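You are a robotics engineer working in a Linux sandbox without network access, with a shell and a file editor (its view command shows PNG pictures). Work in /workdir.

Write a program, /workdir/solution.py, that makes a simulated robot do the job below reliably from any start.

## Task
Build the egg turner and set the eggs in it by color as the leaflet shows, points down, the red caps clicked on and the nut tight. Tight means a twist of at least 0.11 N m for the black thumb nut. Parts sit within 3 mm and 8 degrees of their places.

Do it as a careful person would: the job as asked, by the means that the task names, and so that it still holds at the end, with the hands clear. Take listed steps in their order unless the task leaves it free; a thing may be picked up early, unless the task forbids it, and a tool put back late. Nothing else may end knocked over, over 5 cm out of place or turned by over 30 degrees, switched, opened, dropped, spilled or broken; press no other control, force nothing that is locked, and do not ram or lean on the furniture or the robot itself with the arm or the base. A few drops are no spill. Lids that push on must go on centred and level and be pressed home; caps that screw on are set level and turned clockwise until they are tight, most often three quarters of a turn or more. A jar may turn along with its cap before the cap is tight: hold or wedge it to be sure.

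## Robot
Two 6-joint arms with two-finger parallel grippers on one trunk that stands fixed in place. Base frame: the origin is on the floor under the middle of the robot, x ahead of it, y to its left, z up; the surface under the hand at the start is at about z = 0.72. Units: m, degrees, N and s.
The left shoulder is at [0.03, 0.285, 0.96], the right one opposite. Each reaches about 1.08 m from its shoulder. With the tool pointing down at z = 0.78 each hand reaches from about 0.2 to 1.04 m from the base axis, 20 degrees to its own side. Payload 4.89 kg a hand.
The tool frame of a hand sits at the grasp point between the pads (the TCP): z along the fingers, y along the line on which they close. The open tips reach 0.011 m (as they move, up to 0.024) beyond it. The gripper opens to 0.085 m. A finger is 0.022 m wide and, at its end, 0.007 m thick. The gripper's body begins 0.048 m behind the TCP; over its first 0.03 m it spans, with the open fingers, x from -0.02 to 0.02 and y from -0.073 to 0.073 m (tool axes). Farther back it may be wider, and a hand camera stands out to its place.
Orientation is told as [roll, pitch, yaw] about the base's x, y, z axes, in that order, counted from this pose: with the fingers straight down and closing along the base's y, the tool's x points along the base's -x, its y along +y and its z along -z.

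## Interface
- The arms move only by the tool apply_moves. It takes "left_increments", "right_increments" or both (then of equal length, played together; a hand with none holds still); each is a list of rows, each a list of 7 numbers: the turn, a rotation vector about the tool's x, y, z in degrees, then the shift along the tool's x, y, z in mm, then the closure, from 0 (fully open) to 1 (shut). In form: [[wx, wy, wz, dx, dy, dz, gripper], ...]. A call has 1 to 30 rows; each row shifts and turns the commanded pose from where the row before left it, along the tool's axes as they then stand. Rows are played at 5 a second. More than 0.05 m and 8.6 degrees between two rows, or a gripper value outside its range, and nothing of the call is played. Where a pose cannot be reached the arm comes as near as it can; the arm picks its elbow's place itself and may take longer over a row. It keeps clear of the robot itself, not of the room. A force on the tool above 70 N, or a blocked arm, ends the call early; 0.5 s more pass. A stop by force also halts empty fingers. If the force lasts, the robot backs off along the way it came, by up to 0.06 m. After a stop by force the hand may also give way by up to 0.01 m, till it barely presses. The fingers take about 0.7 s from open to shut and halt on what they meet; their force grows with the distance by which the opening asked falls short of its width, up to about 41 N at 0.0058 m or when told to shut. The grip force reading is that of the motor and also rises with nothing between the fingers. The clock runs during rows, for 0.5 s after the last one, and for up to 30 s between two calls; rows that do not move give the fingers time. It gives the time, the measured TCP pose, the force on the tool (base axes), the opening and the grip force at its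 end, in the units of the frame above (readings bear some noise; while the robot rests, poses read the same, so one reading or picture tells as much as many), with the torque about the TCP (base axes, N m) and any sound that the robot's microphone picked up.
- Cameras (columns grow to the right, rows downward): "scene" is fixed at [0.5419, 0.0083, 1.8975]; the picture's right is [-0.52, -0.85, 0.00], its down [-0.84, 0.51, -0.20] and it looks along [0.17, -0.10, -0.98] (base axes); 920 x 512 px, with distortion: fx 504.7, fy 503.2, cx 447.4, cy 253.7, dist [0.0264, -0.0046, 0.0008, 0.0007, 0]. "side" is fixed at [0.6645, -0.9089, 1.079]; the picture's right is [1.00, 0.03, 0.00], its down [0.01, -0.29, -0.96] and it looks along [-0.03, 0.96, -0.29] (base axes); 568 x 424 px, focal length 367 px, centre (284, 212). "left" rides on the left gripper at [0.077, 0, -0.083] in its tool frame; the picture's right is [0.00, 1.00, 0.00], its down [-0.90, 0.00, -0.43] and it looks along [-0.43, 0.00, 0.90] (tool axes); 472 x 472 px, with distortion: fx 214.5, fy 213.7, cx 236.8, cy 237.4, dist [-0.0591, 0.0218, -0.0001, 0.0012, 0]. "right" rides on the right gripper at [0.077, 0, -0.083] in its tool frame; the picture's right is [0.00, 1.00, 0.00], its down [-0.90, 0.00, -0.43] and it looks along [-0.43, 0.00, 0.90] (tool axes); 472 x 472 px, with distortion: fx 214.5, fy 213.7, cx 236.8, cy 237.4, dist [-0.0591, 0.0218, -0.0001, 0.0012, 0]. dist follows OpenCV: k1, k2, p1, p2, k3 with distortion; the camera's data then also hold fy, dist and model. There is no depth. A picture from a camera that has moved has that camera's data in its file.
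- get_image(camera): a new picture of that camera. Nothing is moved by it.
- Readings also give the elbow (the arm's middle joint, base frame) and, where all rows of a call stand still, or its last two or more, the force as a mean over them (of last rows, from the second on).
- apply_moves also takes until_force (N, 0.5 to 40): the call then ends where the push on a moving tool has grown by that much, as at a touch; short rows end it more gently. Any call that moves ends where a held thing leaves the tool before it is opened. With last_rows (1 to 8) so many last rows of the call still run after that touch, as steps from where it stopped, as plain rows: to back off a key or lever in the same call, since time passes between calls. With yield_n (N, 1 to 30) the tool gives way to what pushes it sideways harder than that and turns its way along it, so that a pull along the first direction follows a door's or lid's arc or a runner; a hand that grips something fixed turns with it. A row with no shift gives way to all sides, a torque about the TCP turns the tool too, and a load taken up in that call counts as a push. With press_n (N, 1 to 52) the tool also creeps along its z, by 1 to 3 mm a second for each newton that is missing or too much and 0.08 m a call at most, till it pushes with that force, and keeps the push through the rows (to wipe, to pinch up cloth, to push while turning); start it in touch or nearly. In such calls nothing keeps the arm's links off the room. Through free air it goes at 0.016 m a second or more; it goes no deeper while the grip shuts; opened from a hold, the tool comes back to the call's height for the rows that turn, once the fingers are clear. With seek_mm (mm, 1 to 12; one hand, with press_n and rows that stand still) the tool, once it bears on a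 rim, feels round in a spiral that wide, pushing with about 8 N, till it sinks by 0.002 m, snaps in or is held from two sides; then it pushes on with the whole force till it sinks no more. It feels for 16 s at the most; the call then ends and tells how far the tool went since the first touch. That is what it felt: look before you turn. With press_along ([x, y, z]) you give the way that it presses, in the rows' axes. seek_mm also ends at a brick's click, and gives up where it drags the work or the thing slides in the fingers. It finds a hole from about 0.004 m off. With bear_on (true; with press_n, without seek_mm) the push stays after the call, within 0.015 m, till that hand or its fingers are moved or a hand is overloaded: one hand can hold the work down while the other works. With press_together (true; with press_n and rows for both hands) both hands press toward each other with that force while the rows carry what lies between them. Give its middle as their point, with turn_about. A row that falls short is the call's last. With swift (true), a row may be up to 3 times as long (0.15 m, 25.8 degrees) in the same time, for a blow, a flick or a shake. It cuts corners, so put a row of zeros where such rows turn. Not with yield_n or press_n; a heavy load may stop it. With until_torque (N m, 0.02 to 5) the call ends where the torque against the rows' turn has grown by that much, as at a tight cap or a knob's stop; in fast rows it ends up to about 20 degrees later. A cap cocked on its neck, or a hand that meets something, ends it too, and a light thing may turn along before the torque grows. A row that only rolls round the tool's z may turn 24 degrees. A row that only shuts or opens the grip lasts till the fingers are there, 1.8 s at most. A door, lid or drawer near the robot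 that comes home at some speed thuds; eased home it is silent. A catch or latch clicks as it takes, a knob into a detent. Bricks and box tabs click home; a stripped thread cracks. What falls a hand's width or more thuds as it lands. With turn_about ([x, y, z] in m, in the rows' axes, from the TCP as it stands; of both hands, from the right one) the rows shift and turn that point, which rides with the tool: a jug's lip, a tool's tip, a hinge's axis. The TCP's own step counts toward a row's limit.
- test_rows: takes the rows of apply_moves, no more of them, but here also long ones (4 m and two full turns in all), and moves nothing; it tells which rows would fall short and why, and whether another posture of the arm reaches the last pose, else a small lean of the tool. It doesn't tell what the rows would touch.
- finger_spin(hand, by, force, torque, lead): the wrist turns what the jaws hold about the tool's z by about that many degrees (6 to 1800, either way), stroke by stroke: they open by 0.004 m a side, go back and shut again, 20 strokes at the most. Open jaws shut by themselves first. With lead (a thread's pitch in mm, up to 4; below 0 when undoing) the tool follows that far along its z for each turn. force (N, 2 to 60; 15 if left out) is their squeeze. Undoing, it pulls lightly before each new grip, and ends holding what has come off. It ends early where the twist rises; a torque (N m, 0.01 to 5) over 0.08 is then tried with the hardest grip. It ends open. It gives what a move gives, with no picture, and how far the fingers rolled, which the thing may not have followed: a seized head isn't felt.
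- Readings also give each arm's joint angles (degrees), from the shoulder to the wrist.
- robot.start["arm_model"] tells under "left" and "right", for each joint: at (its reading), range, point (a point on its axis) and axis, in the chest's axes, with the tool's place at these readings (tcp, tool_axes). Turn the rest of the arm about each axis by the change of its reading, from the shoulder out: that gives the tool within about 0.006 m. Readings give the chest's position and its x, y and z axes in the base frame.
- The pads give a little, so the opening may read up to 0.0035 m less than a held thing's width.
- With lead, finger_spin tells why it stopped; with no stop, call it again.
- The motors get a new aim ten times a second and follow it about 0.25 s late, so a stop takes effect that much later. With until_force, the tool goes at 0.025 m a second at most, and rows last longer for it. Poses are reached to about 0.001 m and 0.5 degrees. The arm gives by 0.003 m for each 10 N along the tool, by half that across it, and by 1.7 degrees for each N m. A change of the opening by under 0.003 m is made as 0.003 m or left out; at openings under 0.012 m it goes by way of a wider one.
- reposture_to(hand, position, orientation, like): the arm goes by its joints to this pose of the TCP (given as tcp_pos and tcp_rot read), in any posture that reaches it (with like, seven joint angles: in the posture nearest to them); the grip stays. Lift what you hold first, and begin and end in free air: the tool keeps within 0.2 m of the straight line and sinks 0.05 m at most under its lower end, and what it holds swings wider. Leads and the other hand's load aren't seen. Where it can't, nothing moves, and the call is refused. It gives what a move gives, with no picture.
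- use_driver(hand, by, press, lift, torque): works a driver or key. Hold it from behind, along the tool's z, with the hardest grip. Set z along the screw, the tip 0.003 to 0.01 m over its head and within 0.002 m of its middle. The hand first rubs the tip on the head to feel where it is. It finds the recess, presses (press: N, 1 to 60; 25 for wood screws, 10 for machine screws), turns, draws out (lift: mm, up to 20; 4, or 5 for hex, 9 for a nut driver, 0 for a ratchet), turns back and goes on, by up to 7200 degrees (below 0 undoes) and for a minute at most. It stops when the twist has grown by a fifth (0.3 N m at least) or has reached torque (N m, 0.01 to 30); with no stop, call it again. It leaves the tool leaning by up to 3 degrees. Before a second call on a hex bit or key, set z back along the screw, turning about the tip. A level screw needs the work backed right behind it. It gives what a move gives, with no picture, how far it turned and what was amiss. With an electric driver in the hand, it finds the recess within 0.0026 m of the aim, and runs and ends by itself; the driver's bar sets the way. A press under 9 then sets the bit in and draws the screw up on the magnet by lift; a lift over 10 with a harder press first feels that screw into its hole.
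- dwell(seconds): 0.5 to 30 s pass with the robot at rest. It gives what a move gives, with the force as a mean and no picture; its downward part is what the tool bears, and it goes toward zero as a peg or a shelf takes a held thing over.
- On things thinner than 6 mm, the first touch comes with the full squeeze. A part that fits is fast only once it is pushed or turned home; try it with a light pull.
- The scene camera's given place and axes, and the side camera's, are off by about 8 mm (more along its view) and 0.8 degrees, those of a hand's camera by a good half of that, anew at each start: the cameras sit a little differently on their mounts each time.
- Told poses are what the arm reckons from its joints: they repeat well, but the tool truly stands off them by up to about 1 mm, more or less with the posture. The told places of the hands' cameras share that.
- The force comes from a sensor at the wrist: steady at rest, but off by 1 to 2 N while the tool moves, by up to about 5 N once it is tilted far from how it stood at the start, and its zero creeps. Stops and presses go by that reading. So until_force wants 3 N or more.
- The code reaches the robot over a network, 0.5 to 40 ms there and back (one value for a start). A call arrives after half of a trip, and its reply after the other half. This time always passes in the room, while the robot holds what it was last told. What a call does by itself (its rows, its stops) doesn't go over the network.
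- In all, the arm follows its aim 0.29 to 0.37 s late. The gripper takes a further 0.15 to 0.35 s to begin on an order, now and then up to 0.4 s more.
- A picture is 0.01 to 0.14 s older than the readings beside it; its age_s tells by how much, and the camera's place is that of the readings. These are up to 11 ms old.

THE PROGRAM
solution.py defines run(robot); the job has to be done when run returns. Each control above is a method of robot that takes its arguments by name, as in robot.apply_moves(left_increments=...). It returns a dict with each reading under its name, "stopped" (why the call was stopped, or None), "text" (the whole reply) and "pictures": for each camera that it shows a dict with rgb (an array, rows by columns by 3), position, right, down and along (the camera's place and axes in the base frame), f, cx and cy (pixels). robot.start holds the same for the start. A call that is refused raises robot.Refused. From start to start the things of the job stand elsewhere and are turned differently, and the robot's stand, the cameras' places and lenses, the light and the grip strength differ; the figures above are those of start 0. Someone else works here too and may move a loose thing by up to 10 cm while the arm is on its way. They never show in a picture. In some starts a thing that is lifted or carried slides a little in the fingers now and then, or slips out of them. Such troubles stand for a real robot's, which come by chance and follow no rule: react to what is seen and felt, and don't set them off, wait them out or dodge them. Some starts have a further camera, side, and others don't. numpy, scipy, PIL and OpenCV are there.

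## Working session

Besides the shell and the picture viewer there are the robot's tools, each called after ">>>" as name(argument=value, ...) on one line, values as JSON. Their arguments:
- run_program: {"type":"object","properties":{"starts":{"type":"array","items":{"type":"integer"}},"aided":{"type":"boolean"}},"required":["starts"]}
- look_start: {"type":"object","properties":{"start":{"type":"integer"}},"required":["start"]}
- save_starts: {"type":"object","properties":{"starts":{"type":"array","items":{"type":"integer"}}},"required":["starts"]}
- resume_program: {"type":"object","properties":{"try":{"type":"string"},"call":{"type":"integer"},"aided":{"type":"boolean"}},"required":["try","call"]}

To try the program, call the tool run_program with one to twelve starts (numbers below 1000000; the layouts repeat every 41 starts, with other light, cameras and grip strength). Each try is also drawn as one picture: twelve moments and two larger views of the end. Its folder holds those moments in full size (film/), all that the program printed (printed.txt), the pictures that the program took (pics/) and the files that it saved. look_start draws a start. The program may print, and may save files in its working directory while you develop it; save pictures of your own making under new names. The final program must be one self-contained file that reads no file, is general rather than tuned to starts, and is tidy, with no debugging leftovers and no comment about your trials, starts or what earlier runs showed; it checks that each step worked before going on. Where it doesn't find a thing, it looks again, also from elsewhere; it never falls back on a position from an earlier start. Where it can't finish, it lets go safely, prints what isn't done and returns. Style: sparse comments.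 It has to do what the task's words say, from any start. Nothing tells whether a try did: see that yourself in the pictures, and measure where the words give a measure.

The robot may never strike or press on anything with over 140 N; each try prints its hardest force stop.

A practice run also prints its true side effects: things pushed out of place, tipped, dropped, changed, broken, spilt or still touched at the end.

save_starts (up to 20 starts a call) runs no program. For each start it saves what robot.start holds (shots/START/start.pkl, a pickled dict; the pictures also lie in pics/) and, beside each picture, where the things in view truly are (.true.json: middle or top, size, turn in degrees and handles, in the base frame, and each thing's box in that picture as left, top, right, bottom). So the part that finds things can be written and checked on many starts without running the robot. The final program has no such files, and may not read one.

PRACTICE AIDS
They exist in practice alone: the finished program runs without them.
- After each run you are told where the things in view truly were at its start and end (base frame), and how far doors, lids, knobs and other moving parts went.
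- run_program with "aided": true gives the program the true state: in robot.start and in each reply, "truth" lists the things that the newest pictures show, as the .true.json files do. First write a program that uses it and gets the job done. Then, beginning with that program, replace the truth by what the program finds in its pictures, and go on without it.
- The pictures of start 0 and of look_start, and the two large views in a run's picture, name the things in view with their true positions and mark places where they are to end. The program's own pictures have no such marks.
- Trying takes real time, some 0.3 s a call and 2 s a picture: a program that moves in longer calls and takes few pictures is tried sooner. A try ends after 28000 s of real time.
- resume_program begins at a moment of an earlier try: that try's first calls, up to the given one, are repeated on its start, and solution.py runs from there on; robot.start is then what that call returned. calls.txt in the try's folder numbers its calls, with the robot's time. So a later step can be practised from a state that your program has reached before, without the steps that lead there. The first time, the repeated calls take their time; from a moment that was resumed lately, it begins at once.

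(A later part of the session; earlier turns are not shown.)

```bash
cd /workdir; cat src/g_job.py
```

```text
# ---------------------------------------------------------------- the job

ANY_YAW = range(0, 360, 15)
HOVER = 70.0
EGG_SQUEEZE = 3.0
CAP_PUSH = 50.0
NUT_TWIST, NUT_PITCH = 0.16, 1.0
TRIM = stiffness((1, 1, 0.15, 0.02, 0.02, 0.2))


class Mishap(Exception):
    """Something went wrong that another attempt may mend."""


class Step(Goal):
    """A part and its seat in the frame. Caps and the nut are done only once they are fast as well."""

    fitted = True

    def __init__(self, name, kind, frame, place, yaws, entry, steepest=70.0):
        super().__init__(frame, [flat(*place, yaw) for yaw in yaws], entry, steepest)
        self.name, self.kind, self.thing = name, kind, None
        self.fast, self.checked = kind not in (CAP, NUT), False

    @property
    def done(self):
        return bool(self.thing) and self.fast

    def holds(self, thing):
        if thing.kind is not self.kind or (self.kind is CRADLE and thing.at[:3, 0] @ self.base.at[:3, 0] < 0):
            return False
        above = np.clip(thing.at[2, 3] - self.pose(0)[2, 3], 0, 0 if self.fast else 7.5)
        return alike(self.kind, thing.at, raised(self.pose(0), above), 3, 10 if self.kind in (CAP, NUT) else 5.5)


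def leaflet_steps(frame):
    slots = list(enumerate(SLOTS, 1))
    return ([Step(f"cradle {n}", CRADLE, frame, (0, y, CRADLE_SEAT), [0], 42) for n, y in slots]
            + [Step("motor", MOTOR, frame, (LINK_X, POCKET_Y, MOTOR_SEAT), [90, -90], 14),
               Step("link bar", BAR, frame, (LINK_X, 0, BAR_SEAT), [90, -90], 18)]
            + [Step(f"cap {n}", CAP, frame, (LINK_X, y, BAR_TOP), ANY_YAW, 10) for n, y in slots]
            + [Step("thumb nut", NUT, frame, (LINK_X, POCKET_Y, BAR_TOP), ANY_YAW, 10, steepest=4.5)]
            + [Step(f"{side} {kind.name}", kind, frame, (x, y, CRADLE_SEAT + EGG_IN_RING), ANY_YAW, 14.5)
               for kind, y in zip(EGGS[::-1], SLOTS[::-1]) for side, x in (("back", RING_X), ("front", -RING_X))])


def centred(hold, pinch, kind):
    """How a thing lies in the hand once the jaws have squared and centred it."""
    if pinch.across is not None:
        way = hold[:3, :3] @ pinch.across
        R = turn(swing(way, Y * np.sign(way[1])))
    else:
        R = np.eye(3) if kind in EGGS else turn(swing(hold[:3, 2], hold[:3, 2] * (1, 0, 1)))
    R = R @ hold[:3, :3]
    return pose(apply(hold, pinch.middle) * (1, 0, 1) - R @ pinch.middle, R)


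def carried_low(thing):
    """Eggs break if they fall far; the motor and the nut would pass over them and over the open cups."""
    return thing.kind in EGGS or (thing.kind in (MOTOR, NUT) and thing.lean < 20)


class Job:
    def __init__(self, robot):
        self.robot, self.scene, self.steps = robot, Scene(), []
        self.arms = [Arm(robot, side) for side in ("left", "right")]
        self.active, self.headroom, self.searches, self.just_measured = self.arms[0], 0, collections.Counter(), False

    # ------------------------------------------------------------ getting about

    def park(self, arm):
        goal = hand_pose((420, arm.sign * 680, 1020), arm.sign * 30)
        if norm((arm.now - goal)[:3, 3]) > 40:
            arm.play(route(arm, goal, self.scene.besides(arm.held), self.headroom))

    def travel(self, arm, goal):
        self.active = arm
        self.park(self.arms[arm is self.arms[0]])
        for again in range(2):
            low = arm.held and carried_low(arm.held) and not again and low_route(arm, goal, self.scene)
            stopped = arm.play(low or route(arm, goal, self.scene.besides(arm.held), self.headroom))
            self.check_hold(arm)
            if not stopped or within(arm.now, goal, 10, 5):
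                return
            self.headroom = min(self.headroom + 50, 100)
        raise Mishap("the way was blocked")

    def check_hold(self, arm):
        if arm.held and arm.opening < arm.gripped - 1.5:
            thing, arm.held = arm.held, None
            arm.rise(50)
            self.find_again(thing)
            raise Mishap(f"the {thing.kind.name} slipped out")

    # ------------------------------------------------------------ looking

    def look_from(self, x, left_y, right_y, z):
        paths = [arm.between(arm.now, arm.within_reach(hand_pose((x, y, z)), 20))
                 for arm, y in zip(self.arms, (left_y, right_y))]
        self.arms[0].play(paths[0], (self.arms[1], paths[1]))
        return [arm.look() for arm in self.arms]

    def outlook(self, arm, spot, height, roll, pitch=0.0):
        """A pose from which the arm's camera looks down on a spot, as near to it as is in reach and clear."""
        out = unit((spot - arm.shoulder) * (1, 1, 0))
        load = apply(arm.hold, arm.held.shape.few) if arm.held else None
        aim = hand_pose((*spot[:2], TABLE + 30), np.degrees(np.arctan2(out[1], out[0])) + roll, pitch)
        for back in range(0, 400, 20):
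            T = shifted(aim, (height - 30) * aim[:3, 2] / aim[2, 2] - back * out)
            if arm.reaches(T, 10) and hand_gap(arm, T, OPEN, self.scene.besides(arm.held), 20.0, load) > 15:
                break
        return arm.within_reach(T, 10)

    def inspect(self, spot, height, rolls=(-80, 0, 80), pitch=12.0, arm=None):
        """Pictures of a spot from several sides."""
        holding = [a for a in self.arms if a.held]
        arm = arm or min(holding or self.arms, key=lambda a: norm((self.outlook(a, spot, height, 0)[:3, 3] - spot)[:2])
                         + 50 * (a is not self.active) + norm(spot - a.shoulder) / 20)
        if not arm.held:
            arm.shape_jaws(OPEN)
        views = []
        for roll in rolls[::-1 if arm.solve(arm.now)[1] > 0 else 1]:
            self.travel(arm, self.outlook(arm, spot, height, roll, pitch))
            views.append(arm.look())
        return views

    def measure_frame(self, views):
        """Adds close views of the frame from both hands. False if it isn't the frame after all."""
        x, y, _ = self.scene.frame.middle
        views += self.look_from(x, y + 300, y - 350, 1060)
        for arm in self.arms[::-1]:
            close = self.inspect(self.scene.frame.middle - 10 * X, 195, (-70, 0, 70), 0.0, arm)
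            if not self.scene.calibrate(arm.camera, [v for v in views if v.camera is arm.camera] + close):
                arm.camera.fix = np.eye(4)
                arm.rise(150)
                return False
            views.append(close[1])
        return True

    def survey(self):
        scene, pictures = self.scene, self.robot.start["pictures"]
        views = [View(pictures[arm.side], arm.camera, arm.opening) for arm in self.arms if arm.side in pictures]
        for stand in ((520, 330, -200, 1080), (700, 250, -150, 1120), (600, 600, 100, 1120), (600, 0, -500, 1120)):
            views += self.look_from(*stand)
            if scene.find_frame(views) and self.measure_frame(views):
                break
        else:
            raise Mishap("the frame wasn't found")
        scene.find_table(views)
        scene.gather(views)
        self.steps = leaflet_steps(scene.frame)
        self.search(scene.frame.middle)

    def search(self, near):
        """Looks for what is missing, first near a place and then farther and farther from it, twice at most."""
        scene = self.scene
        grid = [np.array([x, y, TABLE]) for x in range(400, 1101, 175) for y in range(-800, 1100, 230)]
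        seats = [Thing(s.kind, raised(s.pose(0), h)) for s in self.steps if not s.thing for h in (0, 5)[:2 - s.fast]]
        for spot in [near] + sorted(filter(scene.on_table, grid), key=lambda p: norm(p - near)):
            earlier = min((self.searches[kind] for kind in scene.missing()), default=2)
            if earlier >= 2:
                return
            views = self.inspect(spot, (200, 150)[earlier])
            for base in [scene.frame] + scene.of(BOARD):
                if norm(base.middle - spot) < 250:
                    scene.follow(base, views)
            scene.gather(views, spot, [t for t in seats if norm(t.middle - spot) < 200])
        self.searches.update(scene.missing())

    def take_bearings(self):
        """Finds out where the frame and the board stand now; either may have been pushed."""
        self.active.rise(max(0.0, TABLE + 170 - self.active.now[2, 3]))
        for base in [self.scene.frame] + self.scene.of(BOARD):
            if not any(self.scene.follow(base, self.inspect(base.middle, height, (-50, 50))) for height in (200, 300)):
                base.lost = base.kind is BOARD
        self.just_measured = True
        self.search(self.scene.frame.middle)

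    def find_again(self, thing):
        thing.lost, thing.base, self.searches[thing.kind] = True, None, 0
        self.search(thing.middle)

    # ------------------------------------------------------------ taking things

    def plan(self, things, goal, arms=None):
        costs = {arm: 4.0 * (arm is not self.active) for arm in arms or self.arms}
        return best_plan(costs, things, goal, self.scene)

    def sight(self, arm, thing):
        """Looks at a thing that is about to be taken. False if it isn't there."""
        prior = stiffness((8, 8, 0.6, 3, 3, 6)) if thing.kind in EGGS else FLAT
        return self.scene.refit(thing, [arm.look()], prior, 6) is not False

    def approach(self, plan, goal):
        """Brings the hand over the thing and plans anew on what it sees there, till the plan stands."""
        arm, thing = plan.arm, plan.thing
        for _ in range(4):
            arm.shape_jaws(plan.opening)
            self.travel(arm, arm.within_reach(backed(plan.grasp, HOVER), 1.0))
            before = thing.at
            if not self.sight(arm, thing):
                self.find_again(thing)
                if thing.lost or not alike(thing.kind, before, thing.at, 4, 8):
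                    raise Mishap(f"the {thing.kind.name} wasn't where it had been")
                self.travel(arm, arm.within_reach(backed(plan.grasp, HOVER), 1.0))
            old, plan = plan, self.plan([thing], goal, [arm])
            if plan is None and alike(thing.kind, before, thing.at, 2, 7):
                old.grasp = shifted(old.grasp, (thing.middle - apply(before, thing.shape.centre)) * (1, 1, 0))
                return old
            if plan is None:
                break
            if within(old.grasp, plan.grasp, 15, 20):
                return plan
        raise Mishap(f"no way to take the {thing.kind.name} showed")

    def pick(self, plan):
        arm, thing, pinch = plan.arm, plan.thing, plan.pinch
        arm.shape_jaws(plan.opening)
        heights = [HOVER - 5, *np.arange(HOVER - 15, -1, -5)]
        arm.play([arm.within_reach(backed(plan.grasp, h), 1.0) for h in heights], until_force=5)
        before, trouble = thing.at, None
        if arm.now[2, 3] - plan.grasp[2, 3] > 3:
            trouble = "the fingers met something over the"
        elif self.sight(arm, thing) and not alike(thing.kind, before, thing.at, 3, 8):
            trouble = "the hand had to come again for the"
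        else:
            arm.jaws(pinch.width - EGG_SQUEEZE if thing.kind in EGGS else 0)
            if abs(arm.opening - pinch.width) > (1.8 if thing.kind in EGGS else 2.2):
                arm.jaws(plan.opening)
                trouble = "the fingers missed the"
        if trouble:
            self.scene.blocked.append(plan.grasp)
            thing.misses += 1
            arm.rise(HOVER)
            self.find_again(thing)
            raise Mishap(f"{trouble} {thing.kind.name}")
        arm.held, arm.hold = thing, centred(hold_of(arm.now, thing), pinch, thing.kind)
        arm.gripped, thing.base, thing.misses = arm.opening, None, 0
        arm.rise(4 if carried_low(thing) else 40)
        self.check_hold(arm)
        self.slid(arm, arm.look())

    def slid(self, arm, view):
        """Whether the thing has slid in the fingers; if so, notes how it lies now."""
        thing, axes = arm.held, arm.now[:3, :3]
        covers = self.scene.covers([view], thing)
        kept = Fit(thing, [view], stiffness((0.3, 0.15, 0.2, 0.1, 0.3, 0.1), axes), 1.5, covers)
        slides = [(0, 0, 0), (0, 5, 0), (0, 10, 0), (0, 16, 0), (4, 0, 0), (-4, 0, 0), (0, 0, 10), (0, 0, -10)]
        fits = [Fit(Thing(thing.kind, moved(thing.at, np.r_[axes @ (x, 0, z), axes @ Y * roll])), [view],
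                    stiffness((1.5, 0.15, 1.5, 0.2, 5, 0.2), axes), 4, covers)
                for x, z, roll in slides[:1 if kept.sharp > 0.7 else None]]
        best = max(fits, key=lambda fit: fit.sharp - 0.01 * norm(fit.thing.middle - thing.middle))
        across = norm(np.cross(best.thing.middle - thing.middle, unit(thing.middle - view.eye)))
        if best.sharp < max(0.45, kept.sharp + 0.12) or (across < 0.7 and within(best.at, thing.at, np.inf, 2.5)):
            return False
        thing.at, arm.hold = best.at, inv(arm.now) @ best.at
        return True

    # ------------------------------------------------------------ putting them down

    def aim(self, arm, seat, height):
        return arm.within_reach(raised(seat, height) @ inv(arm.hold), 0.5)

    def height(self, arm, seat):
        return arm.held.middle[2] - apply(seat, arm.held.shape.centre)[2]

    def line_up(self, arm, goal, index):
        """Looks at the thing in the hand and at its seat, and brings it right over the seat. False if either has
        moved so far that the way there needs planning again."""
        for _ in range(3):
            before, view = self.aim(arm, goal.pose(index), 0), arm.look()
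            self.slid(arm, view)
            if goal.base and self.scene.refit(goal.base, [view], TRIM, 3) is False and not self.just_measured:
                raise Mishap(f"the {goal.base.kind.name} seems to have moved")
            if not within(before, self.aim(arm, goal.pose(index), 0), 6, 4):
                return False
            T = self.aim(arm, goal.pose(index), goal.entry + 3)
            settled = norm((T - arm.now)[:2, 3]) < 1.5 and arm.now[2, 3] - T[2, 3] < 5
            arm.go(T, 10)
            self.check_hold(arm)
            if settled:
                break
        return True

    def lower(self, arm, seat):
        """Lowers the thing till it bears. Gives its height over the seat."""
        top = self.height(arm, seat)
        deepest = -1.6 if arm.held.kind in EGGS else -3.1
        heights = np.r_[np.arange(top - 3, 5, -3.0), np.arange(min(top - 1, 4.5), deepest, -1.5)]
        arm.play([self.aim(arm, seat, h) for h in heights], until_force=5)
        self.check_hold(arm)
        return self.height(arm, seat)

    def insert(self, arm, goal, index):
        """Brings the thing down into its seat, feeling for the way in if it stops short. False if it isn't in;
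        an egg is left wherever it comes to bear."""
        kind, seat, fitted = arm.held.kind, goal.pose(index), goal.fitted
        short, earlier = {CAP: 5.0, NUT: 8.0}.get(kind, 2.0) if fitted else 6.0, len(arm.heard)
        if self.lower(arm, seat) > short and fitted and kind not in EGGS:
            arm.press(10, 5, seek_mm=3)
            self.check_hold(arm)
        if self.height(arm, seat) > short + 1:
            return kind in EGGS
        if fitted and kind is CAP:
            arm.press(CAP_PUSH, 10)
            goal.fast = "snap" in arm.heard[earlier:]
        elif fitted and kind is NUT:
            arm.spin(360, NUT_TWIST, NUT_PITCH)
        elif fitted and kind not in EGGS and self.slid(arm, arm.look()):
            return alike(kind, arm.held.at, seat, 2.5, 3)
        return True

    def put(self, arm, goal, width):
        thing, scene, hover = arm.held, self.scene, goal.entry + (3 if arm.held.kind in EGGS else 15)
        for _ in range(4):
            _, index, opening = best_place(arm, thing, arm.hold, goal, width, scene.besides(thing), arm.solve(arm.now)[1])
            if index is None:
                raise Mishap(f"the {thing.kind.name} lies badly in the hand")
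            self.travel(arm, self.aim(arm, goal.pose(index), hover))
            if self.line_up(arm, goal, index):
                if self.insert(arm, goal, index):
                    break
                arm.rise(max(0.0, hover - self.height(arm, goal.pose(index))))
        else:
            raise Mishap(f"the {thing.kind.name} didn't go in")
        arm.held, thing.base, self.just_measured = None, goal.base, False
        scene.move(thing, raised(goal.pose(index), 5 * (thing.kind is NUT and goal.fitted)))
        arm.jaws(opening)
        arm.rise(55)
        self.confirm(arm, thing)

    def confirm(self, arm, thing):
        """Checks that a thing just let go of is where it was left; if not, finds out where it is."""
        before = thing.at
        shows = self.scene.refit(thing, [arm.look()], stiffness((1, 1, 0.3, 1, 1, 1)), 3)
        if shows is False or not alike(thing.kind, before, thing.at, 2.3, 4):
            self.find_again(thing)

    def carry(self, plan, goal):
        plan = self.approach(plan, goal)
        self.pick(plan)
        self.put(plan.arm, goal, plan.pinch.width)

    def step_for(self, thing):
        return next(s for s in self.steps if s.kind is thing.kind and s.thing in (None, thing))

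    def stopovers(self, thing):
        """Places to set a thing down on its way to its seat, the handiest first."""
        target, kind = self.step_for(thing).pose(0), thing.kind

        def effort(p):
            return max(norm(p - arm.shoulder) for arm in self.arms) + norm(p - target[:3, 3]) / 3

        if kind in EGGS:
            cups = sorted(free_cups(self.scene, thing), key=lambda cup: effort(apply(cup[0].at, cup[1])))
            for lean in (0, 30, 60, 90, 120):
                for board, p in cups if lean == 0 or lean < thing.lean + (-25 if thing.base else 25) else ():
                    yield Goal(board, [flat(*p, yaw) @ leaning_in_cup(lean) @ spin for yaw in ANY_YAW
                                       for spin in (np.eye(4), HALF_TURN)[:1 + (lean > 0)]], 14.5)
            return
        turns = np.array(sorted(range(-180, 180, 15), key=abs))
        for rest in sorted(kind.rests + kind.tips, key=lambda rest: angle(rest[:3, 2], Z)):
            lean, yaws = angle(rest[:3, 2], Z), yaw_of(target) + turns[:13 if kind is CRADLE and thing.lean < 20 else None]
            if lean > max(20, thing.lean - 20):
                yaws = turns[:5] - np.degrees(np.arctan2(-rest[1, 2], -rest[0, 2]))
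            if lean < thing.lean + 25:
                yield from itertools.islice(free_spots(self.scene, thing, rest, effort, yaws), 6)

    def rearrange(self, thing):
        """Moves a thing to where, and turns it so that, it can be taken for its seat. False if there is no way."""
        if thing.kind in EGGS:
            views = self.inspect(thing.middle, 120, (-60, 60), 0.0)
            fit = self.scene.match(thing, views, self.scene.covers(views, thing), doubt=4)
            if fit.sharp < 0.6:
                self.find_again(thing)
                return True
            self.scene.move(thing, fit.at)
        for stopover in self.stopovers(thing) if can_take(self.arms, thing, self.scene) else ():
            at, thing.at = thing.at, stopover.pose(0)
            onward = angle(at[:3, 2], Z) > 20 or self.plan([thing], self.step_for(thing))
            thing.at = at
            plan = onward and self.plan([thing], stopover)
            if plan:
                self.carry(plan, stopover)
                return True
        return False

    def set_down(self, arm):
        """Empties the hand: onto a free place if one is in reach, else straight down onto what is below."""
        thing, width = arm.held, arm.gripped + 0.5
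        try:
            for stopover in self.stopovers(thing):
                if best_place(arm, thing, arm.hold, stopover, width, self.scene.besides(thing))[1] is not None:
                    self.put(arm, stopover, width)
                    break
        except Mishap as mishap:
            print(f"setting down the {thing.kind.name}: {mishap}")
        if arm.held:
            self.let_go(arm)
            self.find_again(thing)

    def let_go(self, arm):
        fall = arm.held.points[:, 2].min() - TABLE + 3
        arm.play([raised(arm.now, -h) for h in np.arange(0, max(fall, 1), 3.0)], until_force=4)
        arm.held = None
        arm.jaws(arm.gripped + 12)
        arm.rise(70)

    # ------------------------------------------------------------ making fast

    def over(self, step, opening, tips):
        """The arm, and its most upright pose, that has the fingertips at that height on the axis of the step's seat."""
        spot = apply(step.pose(0), Z * tips)
        for pitch, roll, arm in itertools.product((0, 1, 2, 3, 4, 6, 9, 13), (0, 45, -45, 90, -90),
                                                  sorted(self.arms, key=lambda a: a is not self.active)):
            out = spot - arm.shoulder
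            T = hand_pose(spot, np.degrees(np.arctan2(out[1], out[0])), pitch) @ pose(R=turn(Z * roll))
            T = T @ pose(-Z * (finger_drop(opening) + 11))
            if reach_cost(arm, T, 22) is not None and column_gap(arm, T, opening, self.scene.besides(step.thing), 2.0, 30) > 1:
                return arm, T
        raise Mishap(f"the {step.name} is out of reach")

    def come_over(self, step, opening, tips):
        arm, T = self.over(step, opening, tips)
        arm.shape_jaws(opening)
        self.travel(arm, arm.within_reach(raised(T, 35), 1.0))
        self.scene.refit(step.base, [arm.look()], TRIM, 3)
        return self.over(step, opening, tips)

    def click(self, step):
        """Pushes a cap home with the shut fingertips."""
        arm, T = self.come_over(step, 0, 16)
        earlier = len(arm.heard)
        arm.play([arm.within_reach(raised(T, h), 0.5) for h in (25, 15, *np.arange(10, -3, -1.5))], until_force=5)
        arm.press(CAP_PUSH, 12)
        eased = arm.now[2, 3] - T[2, 3]
        arm.rise(50)
        step.fast = "snap" in arm.heard[earlier:] or eased < 1

    def tighten(self, step):
        """Runs the nut down its stud till it takes the twist."""
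        arm, T = self.come_over(step, 38, 4.5)
        arm.play([arm.within_reach(raised(T, h), 0.5) for h in np.arange(25, -1, -5)], until_force=5)
        for _ in range(3):
            stopped = arm.spin(1020, NUT_TWIST, NUT_PITCH)
            if stopped:
                break
            arm.jaws(38)
            arm.go(T, 10)
        arm.jaws(38)
        arm.rise(55)
        self.scene.move(step.thing, step.pose(0))
        self.confirm(arm, step.thing)
        step.fast = "rose to the torque" in stopped and step.thing.at[2, 3] < step.pose(0)[2, 3] + 2

    # ------------------------------------------------------------ the steps

    def take_stock(self, step):
        """Notes whether the step's seat holds its part."""
        step.thing = next((t for t in self.scene.besides(*(a.held for a in self.arms)) if step.holds(t)), None)
        if step.thing:
            step.thing.base = step.base
            self.scene.move(step.thing, step.thing.at)
        elif step.kind in (CAP, NUT):
            step.fast = False

    def attempt(self, step):
        if step.thing:
            return self.click(step) if step.kind is CAP else self.tighten(step)
        free = [t for t in self.scene.besides(*(s.thing for s in self.steps)) if t.kind in PINCHES]
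        column = np.vstack([raised(step.pose(0), h)[:3, 3] + step.kind.shape.few @ step.pose(0)[:3, :3].T for h in (0, 15)])
        in_the_way = [t for t in free if gap_to(column, [t], 2.0) < 2]
        things = in_the_way or [t for t in free if t.kind is step.kind]
        if not things:
            self.search(self.scene.frame.middle)
            raise Mishap(f"no {step.kind.name} was found")
        plan = self.plan([t for t in things if t.kind is step.kind and t.lean < 20 and t.misses < 2], step)
        neighbours = [t for t in free if t not in things and gap_to(t.points, things, 25.0) < 25]
        if plan:
            self.carry(plan, step)
        elif not any(map(self.rearrange, things + neighbours)):
            things[0].misses = 0
            self.scene.blocked.clear()
            self.find_again(things[0])
            raise Mishap(f"no {step.kind.name} can be reached")

    def dare(self, step, action, *arguments):
        """Does something toward a step; after a mishap the hands are left empty."""
        try:
            return action(*arguments)
        except (Mishap, self.robot.Refused) as mishap:
            print(f"{step.name}: {mishap}")
            if self.active.held:
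                self.set_down(self.active)
                self.take_bearings()
            return True

    def stand_eggs(self):
        """Stands lying eggs in the board's cups, where they can't roll and aren't fenced in later."""
        for step in self.steps:
            for _ in range(3):
                lying = [t for t in self.scene.of(step.kind) if t.kind in EGGS and t.lean > 20]
                if not lying or not self.dare(step, self.rearrange, lying[0]):
                    break

    def build(self):
        for step in self.steps:
            for _ in range(12):
                if step.done:
                    break
                self.dare(step, self.attempt, step)
                self.take_stock(step)
            if not step.done and step.kind not in EGGS:
                return

    def review(self):
        """Looks at the work from several sides. Eggs that lean and caps that stand proud are to be done again."""
        scene, popped = self.scene, any("pop" in arm.heard for arm in self.arms)
        views = self.inspect(scene.frame.middle, 170, pitch=22.0)
        scene.follow(scene.frame, views)
        for step in [s for s in self.steps if s.done and not s.kind.period]:
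            thing = step.thing
            covers = scene.covers(views, thing)
            fit = scene.match(thing, views, covers, NEAR, 3)
            if fit.sharp > 0.5 and fit.seen > 0.5:
                scene.move(thing, fit.at)
            elif thing.kind in EGGS:
                self.find_again(thing)
            if thing.kind in EGGS:
                self.take_stock(step)
            elif thing.kind is CAP and not step.checked and (popped or thing.at[2, 3] > step.pose(0)[2, 3] + 0.5):
                step.fast, step.checked = False, True

    def work(self):
        self.survey()
        self.stand_eggs()
        for _ in range(3):
            self.build()
            done = [s for s in self.steps if s.done]
            self.review()
            if all(s.done for s in done):
                break

    def finish(self):
        for arm in sorted(self.arms, key=lambda a: a is not self.active):
            if arm.held:
                self.let_go(arm)
            self.park(arm)
        left = [s.name for s in self.steps if not s.done or not s.holds(s.thing)] if self.steps else ["everything"]
        print("not done: " + ", ".join(left) if left else "the egg turner is built and loaded")


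def run(robot):
    job = Job(robot)
    try:
        job.work()
    except (Mishap, robot.Refused) as mishap:
        print(mishap)
    finally:
        job.finish()
```

```bash
cd /workdir; cat src/c_vision.py
```

```text
# ---------------------------------------------------------------- pictures

MOUNT = pose((77, 0, -83), Rotation.from_euler("xyz", [-25.5, 0, 90], degrees=True).as_matrix())

# Against the table's wood: log red/green, log blue/green, their spread, and the range of log brightness.
TINTS = {"wood": (0.02, -0.02, 0.14, -1.6, 0.8), "grey": (-0.33, 0.48, 0.15, -3.0, 2.0),
         "blue": (-0.68, 0.62, 0.14, -0.3, 2.0), "navy": (-0.9, 1.2, 0.2, -2.2, -0.3),
         "red": (0.9, 0.25, 0.22, -2.4, 0.0), "board": (0.25, 0.27, 0.15, -2.6, -1.1),
         "yellow": (-0.03, -0.75, 0.22, -1.2, 1.2)}


class Camera:
    """What is known of one hand's camera: how it truly sits on its mount and how it shows the wood."""

    def __init__(self):
        self.fix, self.wood = np.eye(4), np.array([0.4, -0.54])


class View:
    def __init__(self, picture, camera, opening):
        self.image = np.asarray(picture["rgb"]).astype(np.float32)
        self.size = np.array(self.image.shape[1::-1])
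        axes = np.array([picture["right"], picture["down"], picture["along"]], float).T
        self.told = pose(1000 * np.array(picture["position"]), Rotation.from_matrix(axes).as_matrix())
        self.f = np.array([picture["f"], picture.get("fy", picture["f"])], float)
        self.c = np.array([picture["cx"], picture["cy"]], float) - 0.5
        self.dist = np.array(picture.get("dist", np.zeros(5)), float)
        self.camera, self.opening = camera, opening
        self.tool = self.told @ inv(MOUNT)
        self.tints, self.maps, self.depths = self.against_wood(), {}, {}

    @property
    def at(self):
        return self.told @ self.camera.fix

    @property
    def eye(self):
        return self.at[:3, 3]

    def against_wood(self):
        logs = np.log(cv2.GaussianBlur(self.image, (0, 0), 0.7) + 4)
        tints = np.dstack([logs[..., 0] - logs[..., 1], logs[..., 2] - logs[..., 1], logs[..., 1]])
        some = tints[::3, ::3].reshape(-1, 3)
        wood = np.r_[self.camera.wood, np.percentile(some[:, 2], 90) - 0.9]
        for reach in (0.3, 0.2, 0.12):
            near = (norm(some[:, :2] - wood[:2]) < reach) & (some[:, 2] > 3.2)
            if near.mean() > 0.02:
                wood = np.median(some[near], 0)
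        self.camera.wood = (self.camera.wood + wood[:2]) / 2
        return tints - wood.astype(np.float32)

    def colour(self, name):
        """For each pixel, how likely it shows that colour."""
        if not self.maps:
            a, b, light = np.moveaxis(self.tints, 2, 0)
            costs = np.array([((a - ta) ** 2 + (b - tb) ** 2) / spread ** 2
                              + ((light - np.clip(light, low, high)) / 0.2) ** 2
                              for ta, tb, spread, low, high in TINTS.values()])
            odds = np.exp((costs.min(0) - costs) / 3)
            self.maps = dict(zip(TINTS, odds / odds.sum(0)))
            self.maps["white"] = self.maps["grey"] * np.clip((light + 0.8) / 0.7, 0, 1)
            self.maps["black"] = self.maps["grey"] * np.clip((0.4 - light) / 0.6, 0, 1)
            self.maps["table"], self.maps["any"] = self.maps["wood"] * (light > -0.8), 1 - self.maps["wood"]
            warmth = cv2.GaussianBlur(a + 0.35 * b + 0.05 * light, (0, 0), 1.0)
            self.maps["brown"] = self.maps["wood"] * np.clip(warmth / 0.11, 0, 1)
        return self.maps[name]

    def pixels(self, P):
        """Pixels of points given in the camera's frame."""
        x, y = (P[:, :2] / np.maximum(P[:, 2:], 1e-3)).T
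        k1, k2, p1, p2, k3 = self.dist
        r = np.minimum(x * x + y * y, 4.0)
        gain = 1 + r * (k1 + r * (k2 + r * k3))
        bent = np.stack([x * gain + 2 * p1 * x * y + p2 * (r + 2 * x * x),
                         y * gain + 2 * p2 * x * y + p1 * (r + 2 * y * y)], 1)
        return bent * self.f + self.c

    def project(self, P):
        return self.pixels(apply(inv(self.at), np.atleast_2d(P)))

    def rays(self, uv):
        K = np.array([[self.f[0], 0, self.c[0]], [0, self.f[1], self.c[1]], [0, 0, 1]])
        q = cv2.undistortPoints(np.asarray(uv, float).reshape(-1, 1, 2), K, self.dist)[:, 0]
        return unit(np.c_[q, np.ones(len(q))]) @ self.at[:3, :3].T

    def inside(self, uv, margin=4):
        return ((uv > margin) & (uv < self.size - 1 - margin)).all(-1)

    def cover(self, things, grow=1):
        """A half-size picture of the distance to the nearest of the gripper and the things."""
        width, height = self.size // 2
        depth = np.full((height, width), 1e4, np.float32)
        for shape, at in [(gripper_shape(round(self.opening)), self.tool)] + [(t.shape, t.at) for t in things]:
            key = (id(shape), np.round(inv(self.at) @ at, 4).tobytes())
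            if key not in self.depths:
                self.depths = dict(list(self.depths.items())[-40:])
                self.depths[key] = self.depth_of(shape, at, width, height)
            depth = np.minimum(depth, self.depths[key])
        return cv2.erode(depth, np.ones((2 * grow + 1,) * 2, np.uint8))

    def depth_of(self, shape, at, width, height):
        depth = np.full((height, width), 1e4, np.float32)
        for solid, back in zip(shape.solids, shape.backs):
            P = apply(inv(self.at) @ at @ solid.at, solid.corners())
            if P[:, 2].max() < 1:
                continue
            uv = self.pixels(P) / 2
            lo = np.clip(uv.min(0) - 4, 0, (width, height)).astype(int) if P[:, 2].min() > 1 else (0, 0)
            hi = np.clip(uv.max(0) + 5, 0, (width, height)).astype(int) if P[:, 2].min() > 1 else (width, height)
            window = depth[lo[1]:hi[1], lo[0]:hi[0]]
            if window.size:
                local = back @ inv(at)
                D = self.rays(2 * np.dstack(np.meshgrid(range(lo[0], hi[0]), range(lo[1], hi[1]))))
                t = solid.hit(apply(local, self.eye), D @ local[:3, :3].T)[0]
                np.minimum(window, t.reshape(window.shape), out=window, casting="unsafe")
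        return depth

    def shows(self, P, cover):
        """Which points of the room are in the picture and not hidden, and their pixels."""
        local = apply(inv(self.at), P)
        uv = self.pixels(local)
        free = sample(cover, uv / 2, cv2.INTER_NEAREST) > norm(local) - 2.5
        return free & self.inside(uv) & (local[:, 2] > 20), uv


def sample(image, uv, how=cv2.INTER_LINEAR):
    uv = np.asarray(uv, np.float32)
    grid = uv.reshape(-1, 2)
    grid = np.vstack([grid, np.zeros((256 - len(grid) % 256, 2), np.float32)]).reshape(-1, 256, 2)
    out = cv2.remap(image, grid, None, how, borderMode=cv2.BORDER_REPLICATE)
    return out.reshape(-1, *image.shape[2:])[:uv.size // 2].reshape(*uv.shape[:-1], *image.shape[2:])


class Edges:
    """A thing's edges in one view, each paired with the picture's edge nearest across it."""

    def __init__(self, view, thing, cover, reach):
        self.view, back = view, inv(view.at)
        reach = round(2 * reach) / 2
        P, M, outer = thing.shape.edges(apply(inv(thing.at), view.eye))
        self.count = outer.sum()
        keep = (outer | (reach < 3)) & view.shows(apply(thing.at, P), cover)[0]
        self.points, self.outer = P[keep], outer[keep]
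        self.tinted = self.outer & (self.points[:, 2] < thing.kind.steel)
        P, M = apply(back @ thing.at, self.points), M[keep] @ (back @ thing.at)[:3, :3].T
        uv = view.pixels(P)
        along = unit(view.pixels(P + 0.2 * unit(np.cross(M, P))) - uv)
        n = np.stack([-along[:, 1], along[:, 0]], 1)
        n *= np.sign(((view.pixels(P + 0.2 * M) - uv) * n).sum(1))[:, None]
        t = np.arange(-reach - 2, reach + 2.01, 0.5)
        grid = uv[:, None] + t[:, None] * n[:, None]
        profile = sum(sample(view.image, grid + s * along[:, None]) for s in (-0.8, 0, 0.8)) / 3
        slope = 2 * norm(ndimage.gaussian_filter1d(profile, 1.2, axis=1, order=1, mode="nearest"))
        slope *= 120 / (profile.mean((1, 2))[:, None] + 40)
        own = sample(view.colour(thing.kind.colour), grid)
        step = own[:, :-8] - own[:, 8:]
        if thing.kind.colour == "brown":
            step = np.maximum(step, 0.2 * sample(view.colour("wood"), grid[:, :-8]))
        peak = (slope[:, 4:-4] >= slope[:, 3:-5]) & (slope[:, 4:-4] > slope[:, 5:-3])
        score = np.sqrt(slope[:, 4:-4]) * peak * np.exp(-0.5 * (t[4:-4] / reach) ** 2)
        score *= np.where(self.tinted[:, None], np.clip(step, 0.1, 1), 1)
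        rows, k = np.arange(len(P)), score.argmax(1)
        a, b, c = (slope[rows, k + j] for j in (3, 4, 5))
        self.offset = t[k + 4] + 0.25 * np.clip((a - c) / np.minimum(a - 2 * b + c, -1e-6), -1, 1)
        self.found, self.normal = uv + self.offset[:, None] * n, n
        self.strength, self.step = b * (score[rows, k] > 0), step[rows, k]
        self.weight = np.clip(self.strength / 8 - 0.2, 0, 1) * np.where(self.tinted, np.clip(2 * self.step, 0.3, 1), 0.5)
        self.weight *= np.minimum(1, thing.shape.step * view.f[0] / norm(P) / 1.5)
        self.scale = np.full(len(P), max(0.35, reach / 4))

    def terms(self, at):
        """Misses in pixels, and their rates for shifts and turns of the thing (room axes) and of the camera."""
        view = self.view
        W = apply(at, self.points)
        P = apply(inv(view.at), W)
        uv = view.pixels(P)
        g = np.stack([((view.pixels(P + 0.01 * e) - uv) * self.normal).sum(1) * 100 for e in (X, Y, Z)], 1)
        G = g @ view.at[:3, :3].T
        return (((uv - self.found) * self.normal).sum(1), np.hstack([G, np.radians(np.cross(W - at[:3, 3], G))]),
                -np.hstack([g, np.radians(np.cross(P, g))]))


def robust_step(J, miss, weight, prior, gone, scale):
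    step = np.zeros(len(gone))
    for _ in range(6):
        w = weight / (1 + ((miss + J @ step) / scale) ** 2)
        H = (J.T * w) @ J + prior
        step = -np.linalg.solve(H, (J.T * w) @ miss + prior @ gone)
    return step, H


def stiffness(give, axes=np.eye(3)):
    both = np.kron(np.eye(2), axes)
    return both @ np.diag(1 / np.asarray(give, float) ** 2) @ both.T


FLAT = stiffness((30, 30, 0.3, 0.02, 0.02, 30))
LOOSE = stiffness((30, 30, 30, 40, 40, 40))


def reach_in(view, thing, doubt):
    return float(np.clip(doubt * view.f[0] / norm(thing.middle - view.eye), 1.5, 14))


def doubts(doubt):
    return [*np.geomspace(doubt, 1.0, int(np.log(doubt) / 0.45) + 2), 0.8]


class Fit:
    """Moves a copy of the thing, about doubt off, till its edges lie on those in the pictures. Blur makes outlines
    swell or shrink a little, which is fitted along."""

    def __init__(self, thing, views, prior, doubt, covers):
        self.thing, gone = Thing(thing.kind, thing.at), np.zeros(7)
        prior = linalg.block_diag(prior, 1 / 0.2 ** 2)
        for off in doubts(doubt):
            self.edges = [Edges(v, self.thing, c, reach_in(v, thing, off)) for v, c in zip(views, covers)]
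            miss, J, _ = joined(e.terms(self.at) for e in self.edges)
            weight, scale, outer = joined((e.weight, e.scale, e.outer) for e in self.edges)
            miss, J = miss + gone[6] * outer, np.c_[J, outer]
            step, H = robust_step(J, miss, weight, prior, gone, scale)
            self.thing.at, gone = moved(self.at, step[:6]), gone + step
        miss += J @ step
        tinted, contrast, strength = joined((e.tinted, e.step, e.strength) for e in self.edges)
        good = np.exp(-0.5 * (miss / 0.7) ** 2) * np.clip(strength / 3 - 0.5, 0, 1)
        self.seen = sum(e.outer.sum() / max(e.count, 1) for e in self.edges)
        self.sharp = good[tinted].sum() / (tinted.sum() + 3)
        self.score = (good * np.clip(contrast / 0.35, 0, 1))[tinted].sum() / (tinted.sum() + 3)
        self.cost = weight @ np.log1p((miss / 0.35) ** 2) / max(weight.sum(), 1e-6)

    @property
    def at(self):
        return self.thing.at


def calibrate(camera, views, frame):
    """Finds how the camera sits, from the frame and the open pads in views at several rolls. Gives the frame's fit."""
    frame, gone = Thing(frame.kind, frame.at), np.zeros(12)
    prior = np.diag(1 / np.array([30, 30, 0.3, 0.01, 0.01, 30, 6, 6, 6, 0.6, 0.6, 0.6]) ** 2)
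    gone[2:5] = frame.at[2, 3] - TABLE, *swing(Z, frame.at[:3, 2])[:2]
    gone[6:] = *camera.fix[:3, 3], *turn_of(camera.fix[:3, :3])
    for off in (14, 12, 9, 6, 4, 2.5, 1.5, 1, 1):
        terms = []
        for view in views:
            cover = view.cover([], 2 + 2 * (off > 6))
            edges = Edges(view, frame, cover, reach_in(view, frame, off))
            terms.append((*edges.terms(frame.at), edges.weight, edges.scale))
            if off < 3:
                pads = Edges(view, Thing(PADS, view.tool), np.full_like(cover, 1e4), 1.5 * off)
                miss, J, K = pads.terms(view.tool)
                terms.append((miss, 0 * J, K, 0.4 * pads.weight * pads.outer * (pads.points[:, 2] > -8), pads.scale))
        miss, J, K, weight, scale = joined(terms)
        step = robust_step(np.hstack([J, K]), miss, weight, prior, gone, scale)[0]
        frame.at, camera.fix, gone = moved(frame.at, step[:6]), camera.fix @ twist(step[6:]), gone + step
    return Fit(frame, views, FLAT, 1.5, [view.cover([]) for view in views])


class Sweep:
    """The views laid onto level planes over a patch of the table, in which to look for a kind of thing."""

    def __init__(self, views, things, lo, hi, cell=3.0):
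        self.views, self.lo, self.cell = views, np.asarray(lo, float), cell
        self.xy = np.dstack(np.meshgrid(*(np.arange(a, b, cell) for a, b in zip(lo, hi)), indexing="ij"))
        self.covers, self.planes = [v.cover(things, 2) for v in views], {}

    def layer(self, colour, z):
        """The mean and the least of that colour over the views, less a half; zero where nothing is seen."""
        shape = self.xy.shape[:2]
        if z not in self.planes:
            P = np.c_[self.xy.reshape(-1, 2), np.full(np.prod(shape), TABLE + z)]
            self.planes[z] = [(seen.reshape(shape) * (300 / norm(P - v.eye).reshape(shape)).astype(np.float32) ** 2,
                               uv.reshape(*shape, 2).astype(np.float32))
                              for v, cover in zip(self.views, self.covers) for seen, uv in [v.shows(P, cover)]]
        weights = np.array([w for w, _ in self.planes[z]])
        values = np.array([cv2.remap(v.colour(colour), uv, None, cv2.INTER_LINEAR) - 0.5
                           for v, (_, uv) in zip(self.views, self.planes[z])])
        total = weights.sum(0)
        least = np.where(weights > 0, values, 0.5).min(0) * (total > 0)
        return ((weights * values).sum(0) / (total + 1e-6)).astype(np.float32), least.astype(np.float32)

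    def table(self, near):
        """Corners of the wood that is seen in one piece around that point."""
        wood = ndimage.binary_opening(self.layer("table", 0)[0] > 0.1, iterations=int(12 / self.cell) + 1)
        labels, count = ndimage.label(wood)
        around = np.bincount(labels[norm(self.xy - near[:2]) < 300], minlength=count + 1)
        around[0] = 0
        points = self.xy[np.isin(labels, np.flatnonzero(around * self.cell ** 2 > 3000))]
        return cv2.convexHull(points.astype(np.float32))[:, 0] if len(points) else np.zeros((0, 2), np.float32)

    def within(self, corners):
        mask = np.zeros(self.xy.shape[:2], np.uint8)
        cv2.fillConvexPoly(mask, np.round((corners - self.lo)[:, ::-1] / self.cell).astype(np.int32), 1)
        return mask > 0

    def stencil(self, kind, at, z, rim):
        n = int((kind.shape.radius + norm(apply(at, kind.shape.centre)[:2]) + rim) / self.cell) + 2
        xy = np.dstack(np.meshgrid(*[np.arange(-n, n + 1) * self.cell] * 2, indexing="ij")).reshape(-1, 2)
        P = apply(inv(at), np.c_[xy, np.full(len(xy), z)])
        d = kind.shape.distance(P).reshape(2 * n + 1, -1)
        inner = (d < 0.1) & (P[:, 2] < kind.steel).reshape(d.shape)
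        gap = cv2.distanceTransform((d >= 0.1).astype(np.uint8), cv2.DIST_L2, 3)
        return inner.astype(np.float32), ((gap > 0) & (gap <= rim / self.cell)).astype(np.float32)

    def search(self, kind, rests, heights, count, where=None, rim=9.0, span=None, colour=None):
        """The likeliest poses, turned within the span if one is given, best first, each with its match from -1 to 1."""
        layers = [self.layer(colour or kind.colour, z) for z in heights]
        best, poses, which = np.full(self.xy.shape[:2], -2, np.float32), [], np.zeros(self.xy.shape[:2], int)
        for rest in rests:
            stencils = [self.stencil(kind, rest, z, rim) for z in heights]
            inner, outer = (sum(s[k].sum() for s in stencils) for k in (0, 1))
            period = kind.period if abs(rest[2, 2]) > 0.9 else 360
            for yaw in np.arange(*((0, period or 1) if span is None else span), np.clip(600 / kind.shape.radius, 4, 30)):
                score = 0
                for (mean, least), (a, b) in zip(layers, stencils):
                    if a.any():
                        spin = cv2.getRotationMatrix2D((len(a) // 2,) * 2, float(yaw), 1)
                        a, b = (cv2.warpAffine(k, spin, k.shape) for k in (a / inner, b / outer))
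                        score = score + cv2.filter2D(mean, -1, a, borderType=cv2.BORDER_CONSTANT) \
                            - cv2.filter2D(least, -1, b, borderType=cv2.BORDER_CONSTANT)
                which[score > best], best = len(poses), np.maximum(best, score)
                poses.append(flat(0, 0, TABLE, yaw) @ rest)
        if where is not None:
            best[~where] = -2
        apart = 2 * int(min(kind.shape.radius, 30) * 0.8 / self.cell) + 1
        peaks = np.argwhere((best == ndimage.maximum_filter(best, apart)) & (best > 0.1))
        peaks = sorted(map(tuple, peaks), key=lambda p: -best[p])[:count]
        return [(Thing(kind, shifted(poses[which[p]], (*self.xy[p], 0))), float(best[p])) for p in peaks]
```

```bash
cd /workdir; for s in 170 171 193 167 174; do echo == $s; ls runs/020_start$s; cat runs/020_start$s/printed.txt | head -20; ls runs/020_start$s/pics | head -30 | tr '\n' ' '; done; cat dev/m1.py dev/replay.py dev/lib.py
```

```text
== 170
calls.txt
film
film.png
log.pkl
pics
printed.txt
solution.py
trace.txt
the frame wasn't found
not done: everything
000_left.json 000_left.png 000_right.json 000_right.png 000_scene.json 000_scene.png 000_side.json 000_side.png 002_left.json 002_left.png 003_right.json 003_right.png 006_left.json 006_left.png 007_right.json 007_right.png 010_left.json 010_left.png 011_right.json 011_right.png 014_left.json 014_left.png 015_right.json 015_right.png == 171
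calls.txt
film
film.png
log.pkl
pics
printed.txt
solution.py
trace.txt
the frame wasn't found
not done: everything
000_left.json 000_left.png 000_right.json 000_right.png 000_scene.json 000_scene.png 000_side.json 000_side.png 002_left.json 002_left.png 003_right.json 003_right.png 006_left.json 006_left.png 007_right.json 007_right.png 010_left.json 010_left.png 011_right.json 011_right.png 014_left.json 014_left.png 015_right.json 015_right.png == 193
calls.txt
film
film.png
log.pkl
pics
printed.txt
solution.py
trace.txt
the frame wasn't found
not done: everything
000_left.json 000_left.png 000_right.json 000_right.png 000_scene.json 000_scene.png 000_side.json 000_side.png 002_left.json 002_left.png 003_right.json 003_right.png 006_left.json 006_left.png 007_right.json 007_right.png 010_left.json 010_left.png 011_right.json 011_right.png 014_left.json 014_left.png 015_right.json 015_right.png == 167
calls.txt
film
film.png
log.pkl
pics
printed.txt
solution.py
trace.txt
cradle 2: no cradle was found
cradle 2: no cradle was found
cradle 2: no cradle was found
cradle 2: no cradle was found
cradle 2: no cradle was found
cradle 2: no cradle was found
cradle 2: no cradle was found
cradle 2: no cradle was found
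cradle 2: no cradle was found
cradle 2: no cradle was found
cradle 2: no cradle was found
cradle 2: no cradle was found
not done: cradle 2, cradle 3, motor, link bar, cap 1, cap 2, cap 3, thumb nut, back brown egg, front brown egg, back blue egg, front blue egg, back white egg, front white egg
000_left.json 000_left.png 000_right.json 000_right.png 000_scene.json 000_scene.png 000_side.json 000_side.png 002_left.json 002_left.png 003_right.json 003_right.png 006_left.json 006_left.png 007_right.json 007_right.png 011_right.json 011_right.png 013_right.json 013_right.png 016_right.json 016_right.png 020_left.json 020_left.png 023_left.json 023_left.png 025_left.json 025_left.png 028_left.json 028_left.png == 174
calls.txt
film
film.png
log.pkl
pics
printed.txt
solution.py
trace.txt
link bar: the link bar wasn't where it had been
not done: back brown egg
000_left.json 000_left.png 000_right.json 000_right.png 000_scene.json 000_scene.png 000_side.json 000_side.png 002_left.json 002_left.png 003_right.json 003_right.png 006_left.json 006_left.png 007_right.json 007_right.png 011_right.json 011_right.png 013_right.json 013_right.png 016_right.json 016_right.png 020_left.json 020_left.png 023_left.json 023_left.png 025_left.json 025_left.png 028_left.json 028_left.png import sys; sys.path.insert(0,'/workdir/dev'); from lib import *
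log=getlog(sys.argv[1]); ims=[]
for k in map(int,sys.argv[3:]):
    r=unpack(log['calls'][k-1][2]); 
    for c,p in r['pictures'].items():
        im=(255*(p['rgb']/255.)**0.75).astype(np.uint8).copy(); cv2.putText(im,f'{k} {c}',(4,14),0,0.5,(255,255,0),1); ims.append(im)
grid(ims,int(sys.argv[2]))
import pickle,sys,cv2,numpy as np
class Done(BaseException): pass
class Fake:
    class Refused(Exception): pass
    def __init__(self,log,stop=None):
        self.log,self.k,self.stop=log,0,stop; self.start=self.un(log['start']); self.truth=self.start.get('truth')
    def un(self,r):
        r=dict(r)
        if r.get('pictures'): r['pictures']={c:{**p,'rgb':cv2.imdecode(p['rgb'],1)} for c,p in r['pictures'].items()}
        return r
    def __getattr__(self,name):
        def call(**kw):
            if self.k>=len(self.log['calls']) or self.k==self.stop: raise Done()
            n,k,r=self.log['calls'][self.k]; self.k+=1
            if n!=name: print('diverged at',self.k,n,name); raise Done()
            if 'refused' in r: raise self.Refused(r['refused'])
            if r.get('truth'): self.truth=r['truth']
            return self.un(r)
        return call
def replay(run,patch=None,stop=None,src=None):
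    G={'__name__':'sol'}; exec(compile(open(src or f'/workdir/runs/{run}/solution.py').read(),'solution.py','exec'),G); G['REPLAY']=True
    f=Fake(pickle.load(open(f'/workdir/runs/{run}/log.pkl','rb')),stop); G['FAKE']=f
    if patch: patch(G)
    try: G['run'](f)
    except Done: pass
    return G
import pickle,sys,glob,time,json,os
for f in sorted(glob.glob('/workdir/src/*.py')): exec(compile(open(f).read(),f,'exec'))
np.set_printoptions(precision=2,suppress=True,linewidth=200)
def load(path,cams=None):
    log=pickle.load(open(path,'rb')); cams=cams or {'left':Camera(),'right':Camera()}
    V=[]
    for l in log:
        v=View(l['pic'],cams[l['side']],l['read'][l['side']+'_opening']*1000); v.side,v.tag,v.truth=l['side'],l['tag'],l.get('truth'); V.append(v)
    return V,cams
def grid(ims,cols,out='/tmp/a.png'):
    ims=list(ims)
    while len(ims)%cols: ims.append(ims[0]*0)
    cv2.imwrite(out,np.vstack([np.hstack(ims[i:i+cols]) for i in range(0,len(ims),cols)])[...,::-1])
def draw(v,things,size=500,pad=15,full=False,text='',others=(),all_edges=True,gamma=0.7):
    pts=[]
    for t in things:
        P,M,o=t.shape.edges(apply(inv(t.at),v.eye)); ok,uv=v.shows(apply(t.at,P),v.cover([x for x in others if x is not t])); k=v.inside(uv,0)&(apply(inv(v.at)@t.at,P)[:,2]>10)&(o|all_edges); pts.append((uv[k],o[k],ok[k]))
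    uv,o,ok=joined(pts) if pts else (np.zeros((0,2)),[],[])
    lo,hi=(np.zeros(2),v.size*1.) if full or not len(uv) else (np.maximum(uv.min(0)-pad,0),np.minimum(uv.max(0)+pad,471)); s=size/(hi-lo).max()
    im=cv2.warpAffine((255*(v.image/255.)**gamma).astype(np.uint8),np.array([[s,0,-lo[0]*s],[0,s,-lo[1]*s]]),(size,size),flags=cv2.INTER_CUBIC)
    for p,a,k in zip((uv-lo)*s,o,ok): cv2.circle(im,(int(p[0]*16),int(p[1]*16)),9 if full else 14,((0,255,0) if a else (255,0,255)) if k else (255,0,0),-1,cv2.LINE_AA,4)
    cv2.putText(im,text,(4,14),0,0.5,(255,255,0),1); return im
PAL=dict(wood=(120,90,50),white=(255,255,255),blue=(120,220,255),navy=(0,0,255),red=(255,0,0),board=(90,0,60),black=(0,0,0),yellow=(255,255,0),brown=(135,40,-50))
def classes(v): return np.clip(sum(v.colour(k)[...,None]*np.array(c) for k,c in PAL.items()),0,255).astype(np.uint8)
KINDS={'cradle':CRADLE,'motor':MOTOR,'bar':BAR,'cap':CAP,'nut':NUT,'frame':FRAME,'board':BOARD}
def true_things(truth):
    out=[]
    for t in truth:
        w=t['name'].split(); k=EGGS[EGG_ORDER.index(w[0])] if w[-1]=='egg' else KINDS[w[-1]]
        R=turn(Z*(t['yaw']+90*(k in(CRADLE,FRAME)))); c=np.array(t['centre'])*1000
        th=Thing(k,pose(c-R@k.shape.centre*(1,1,1) - (0,0,0),R)); th.tilt=t['tilt']; out.append(th)
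    return out
def unpack(r):
    r=dict(r)
    if r.get('pictures'): r['pictures']={c:{**p,'rgb':cv2.imdecode(p['rgb'],1)} for c,p in r['pictures'].items()}
    return r
def getlog(run): return pickle.load(open(f'/workdir/runs/{run}/log.pkl','rb'))
def rpose(r,side): return pose(1000*np.array(r[side+'_tcp_pos']),Rotation.from_euler("xyz", r[side + "_tcp_rot"], degrees=True).as_matrix()@DOWN)
KN={k.name:k for k in [FRAME,LEAFLET,*LOOKS]}
def snapat(log,call):
    k=max([k for k in log['snaps'] if k<=call] or [min(log['snaps'])]); d=pickle.loads(log['snaps'][k]); S=Scene()
    S.things=[Thing(KN[n],at) for n,at,*_ in d['things']]
    for t,x in zip(S.things,d['things']): t.lost=x[4]
    S.frame,S.table=S.things[0],d['table']; cams={}
    for s,c in zip(('left','right'),d['cams']): cams[s]=Camera(); cams[s].fix,cams[s].wood=c[:2]
    return S,cams
def viewat(log,call,cams):
    r=unpack(log['calls'][call-1][2]); (s,p),=r['pictures'].items()
    o=next((c[2][s+'_opening'] for c in log['calls'][call-1::-1] if s+'_opening' in c[2]),0.085)
    v=View(p,cams[s],o*1000); v.side=s; return v
def drawmap(v,things,name,**k):
    im=v.image; v.image=np.dstack([v.colour(name)*255]*3); out=draw(v,things,gamma=1,**k); v.image=im; return out
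```

```bash
cd /workdir; python3 dev/m1.py 020_start170 4 2 3 6 7 10 11 14 15 2>&1 | tail -3; cp /tmp/a.png /tmp/a170.png; cat runs/020_start170/calls.txt | head -20; cat runs/020_start170/trace.txt | head -30
```

```text
    r=unpack(log['calls'][k-1][2]);
             ~~~~~~~~~~~~^^^^^
IndexError: list index out of range
1 2.1 s apply_moves
2 2.1 s get_image
3 2.2 s get_image
4 6.6 s apply_moves
5 6.6 s get_image
6 6.7 s get_image
7 12.6 s apply_moves
8 12.6 s get_image
9 12.7 s get_image
10 20.9 s apply_moves
11 20.9 s get_image
12 21.0 s get_image
13 29.1 s apply_moves
14 31.3 s apply_moves
[12 20.9] !!! MISHAP the frame wasn't found
[14 29.1] END cpu 15
```

```bash
cd /workdir; python3 dev/m1.py 020_start170 4 2 3 5 6 8 9 11 12 2>&1 | tail -3; cp /tmp/a.png /tmp/a170.png
```

```text
(no output)
```

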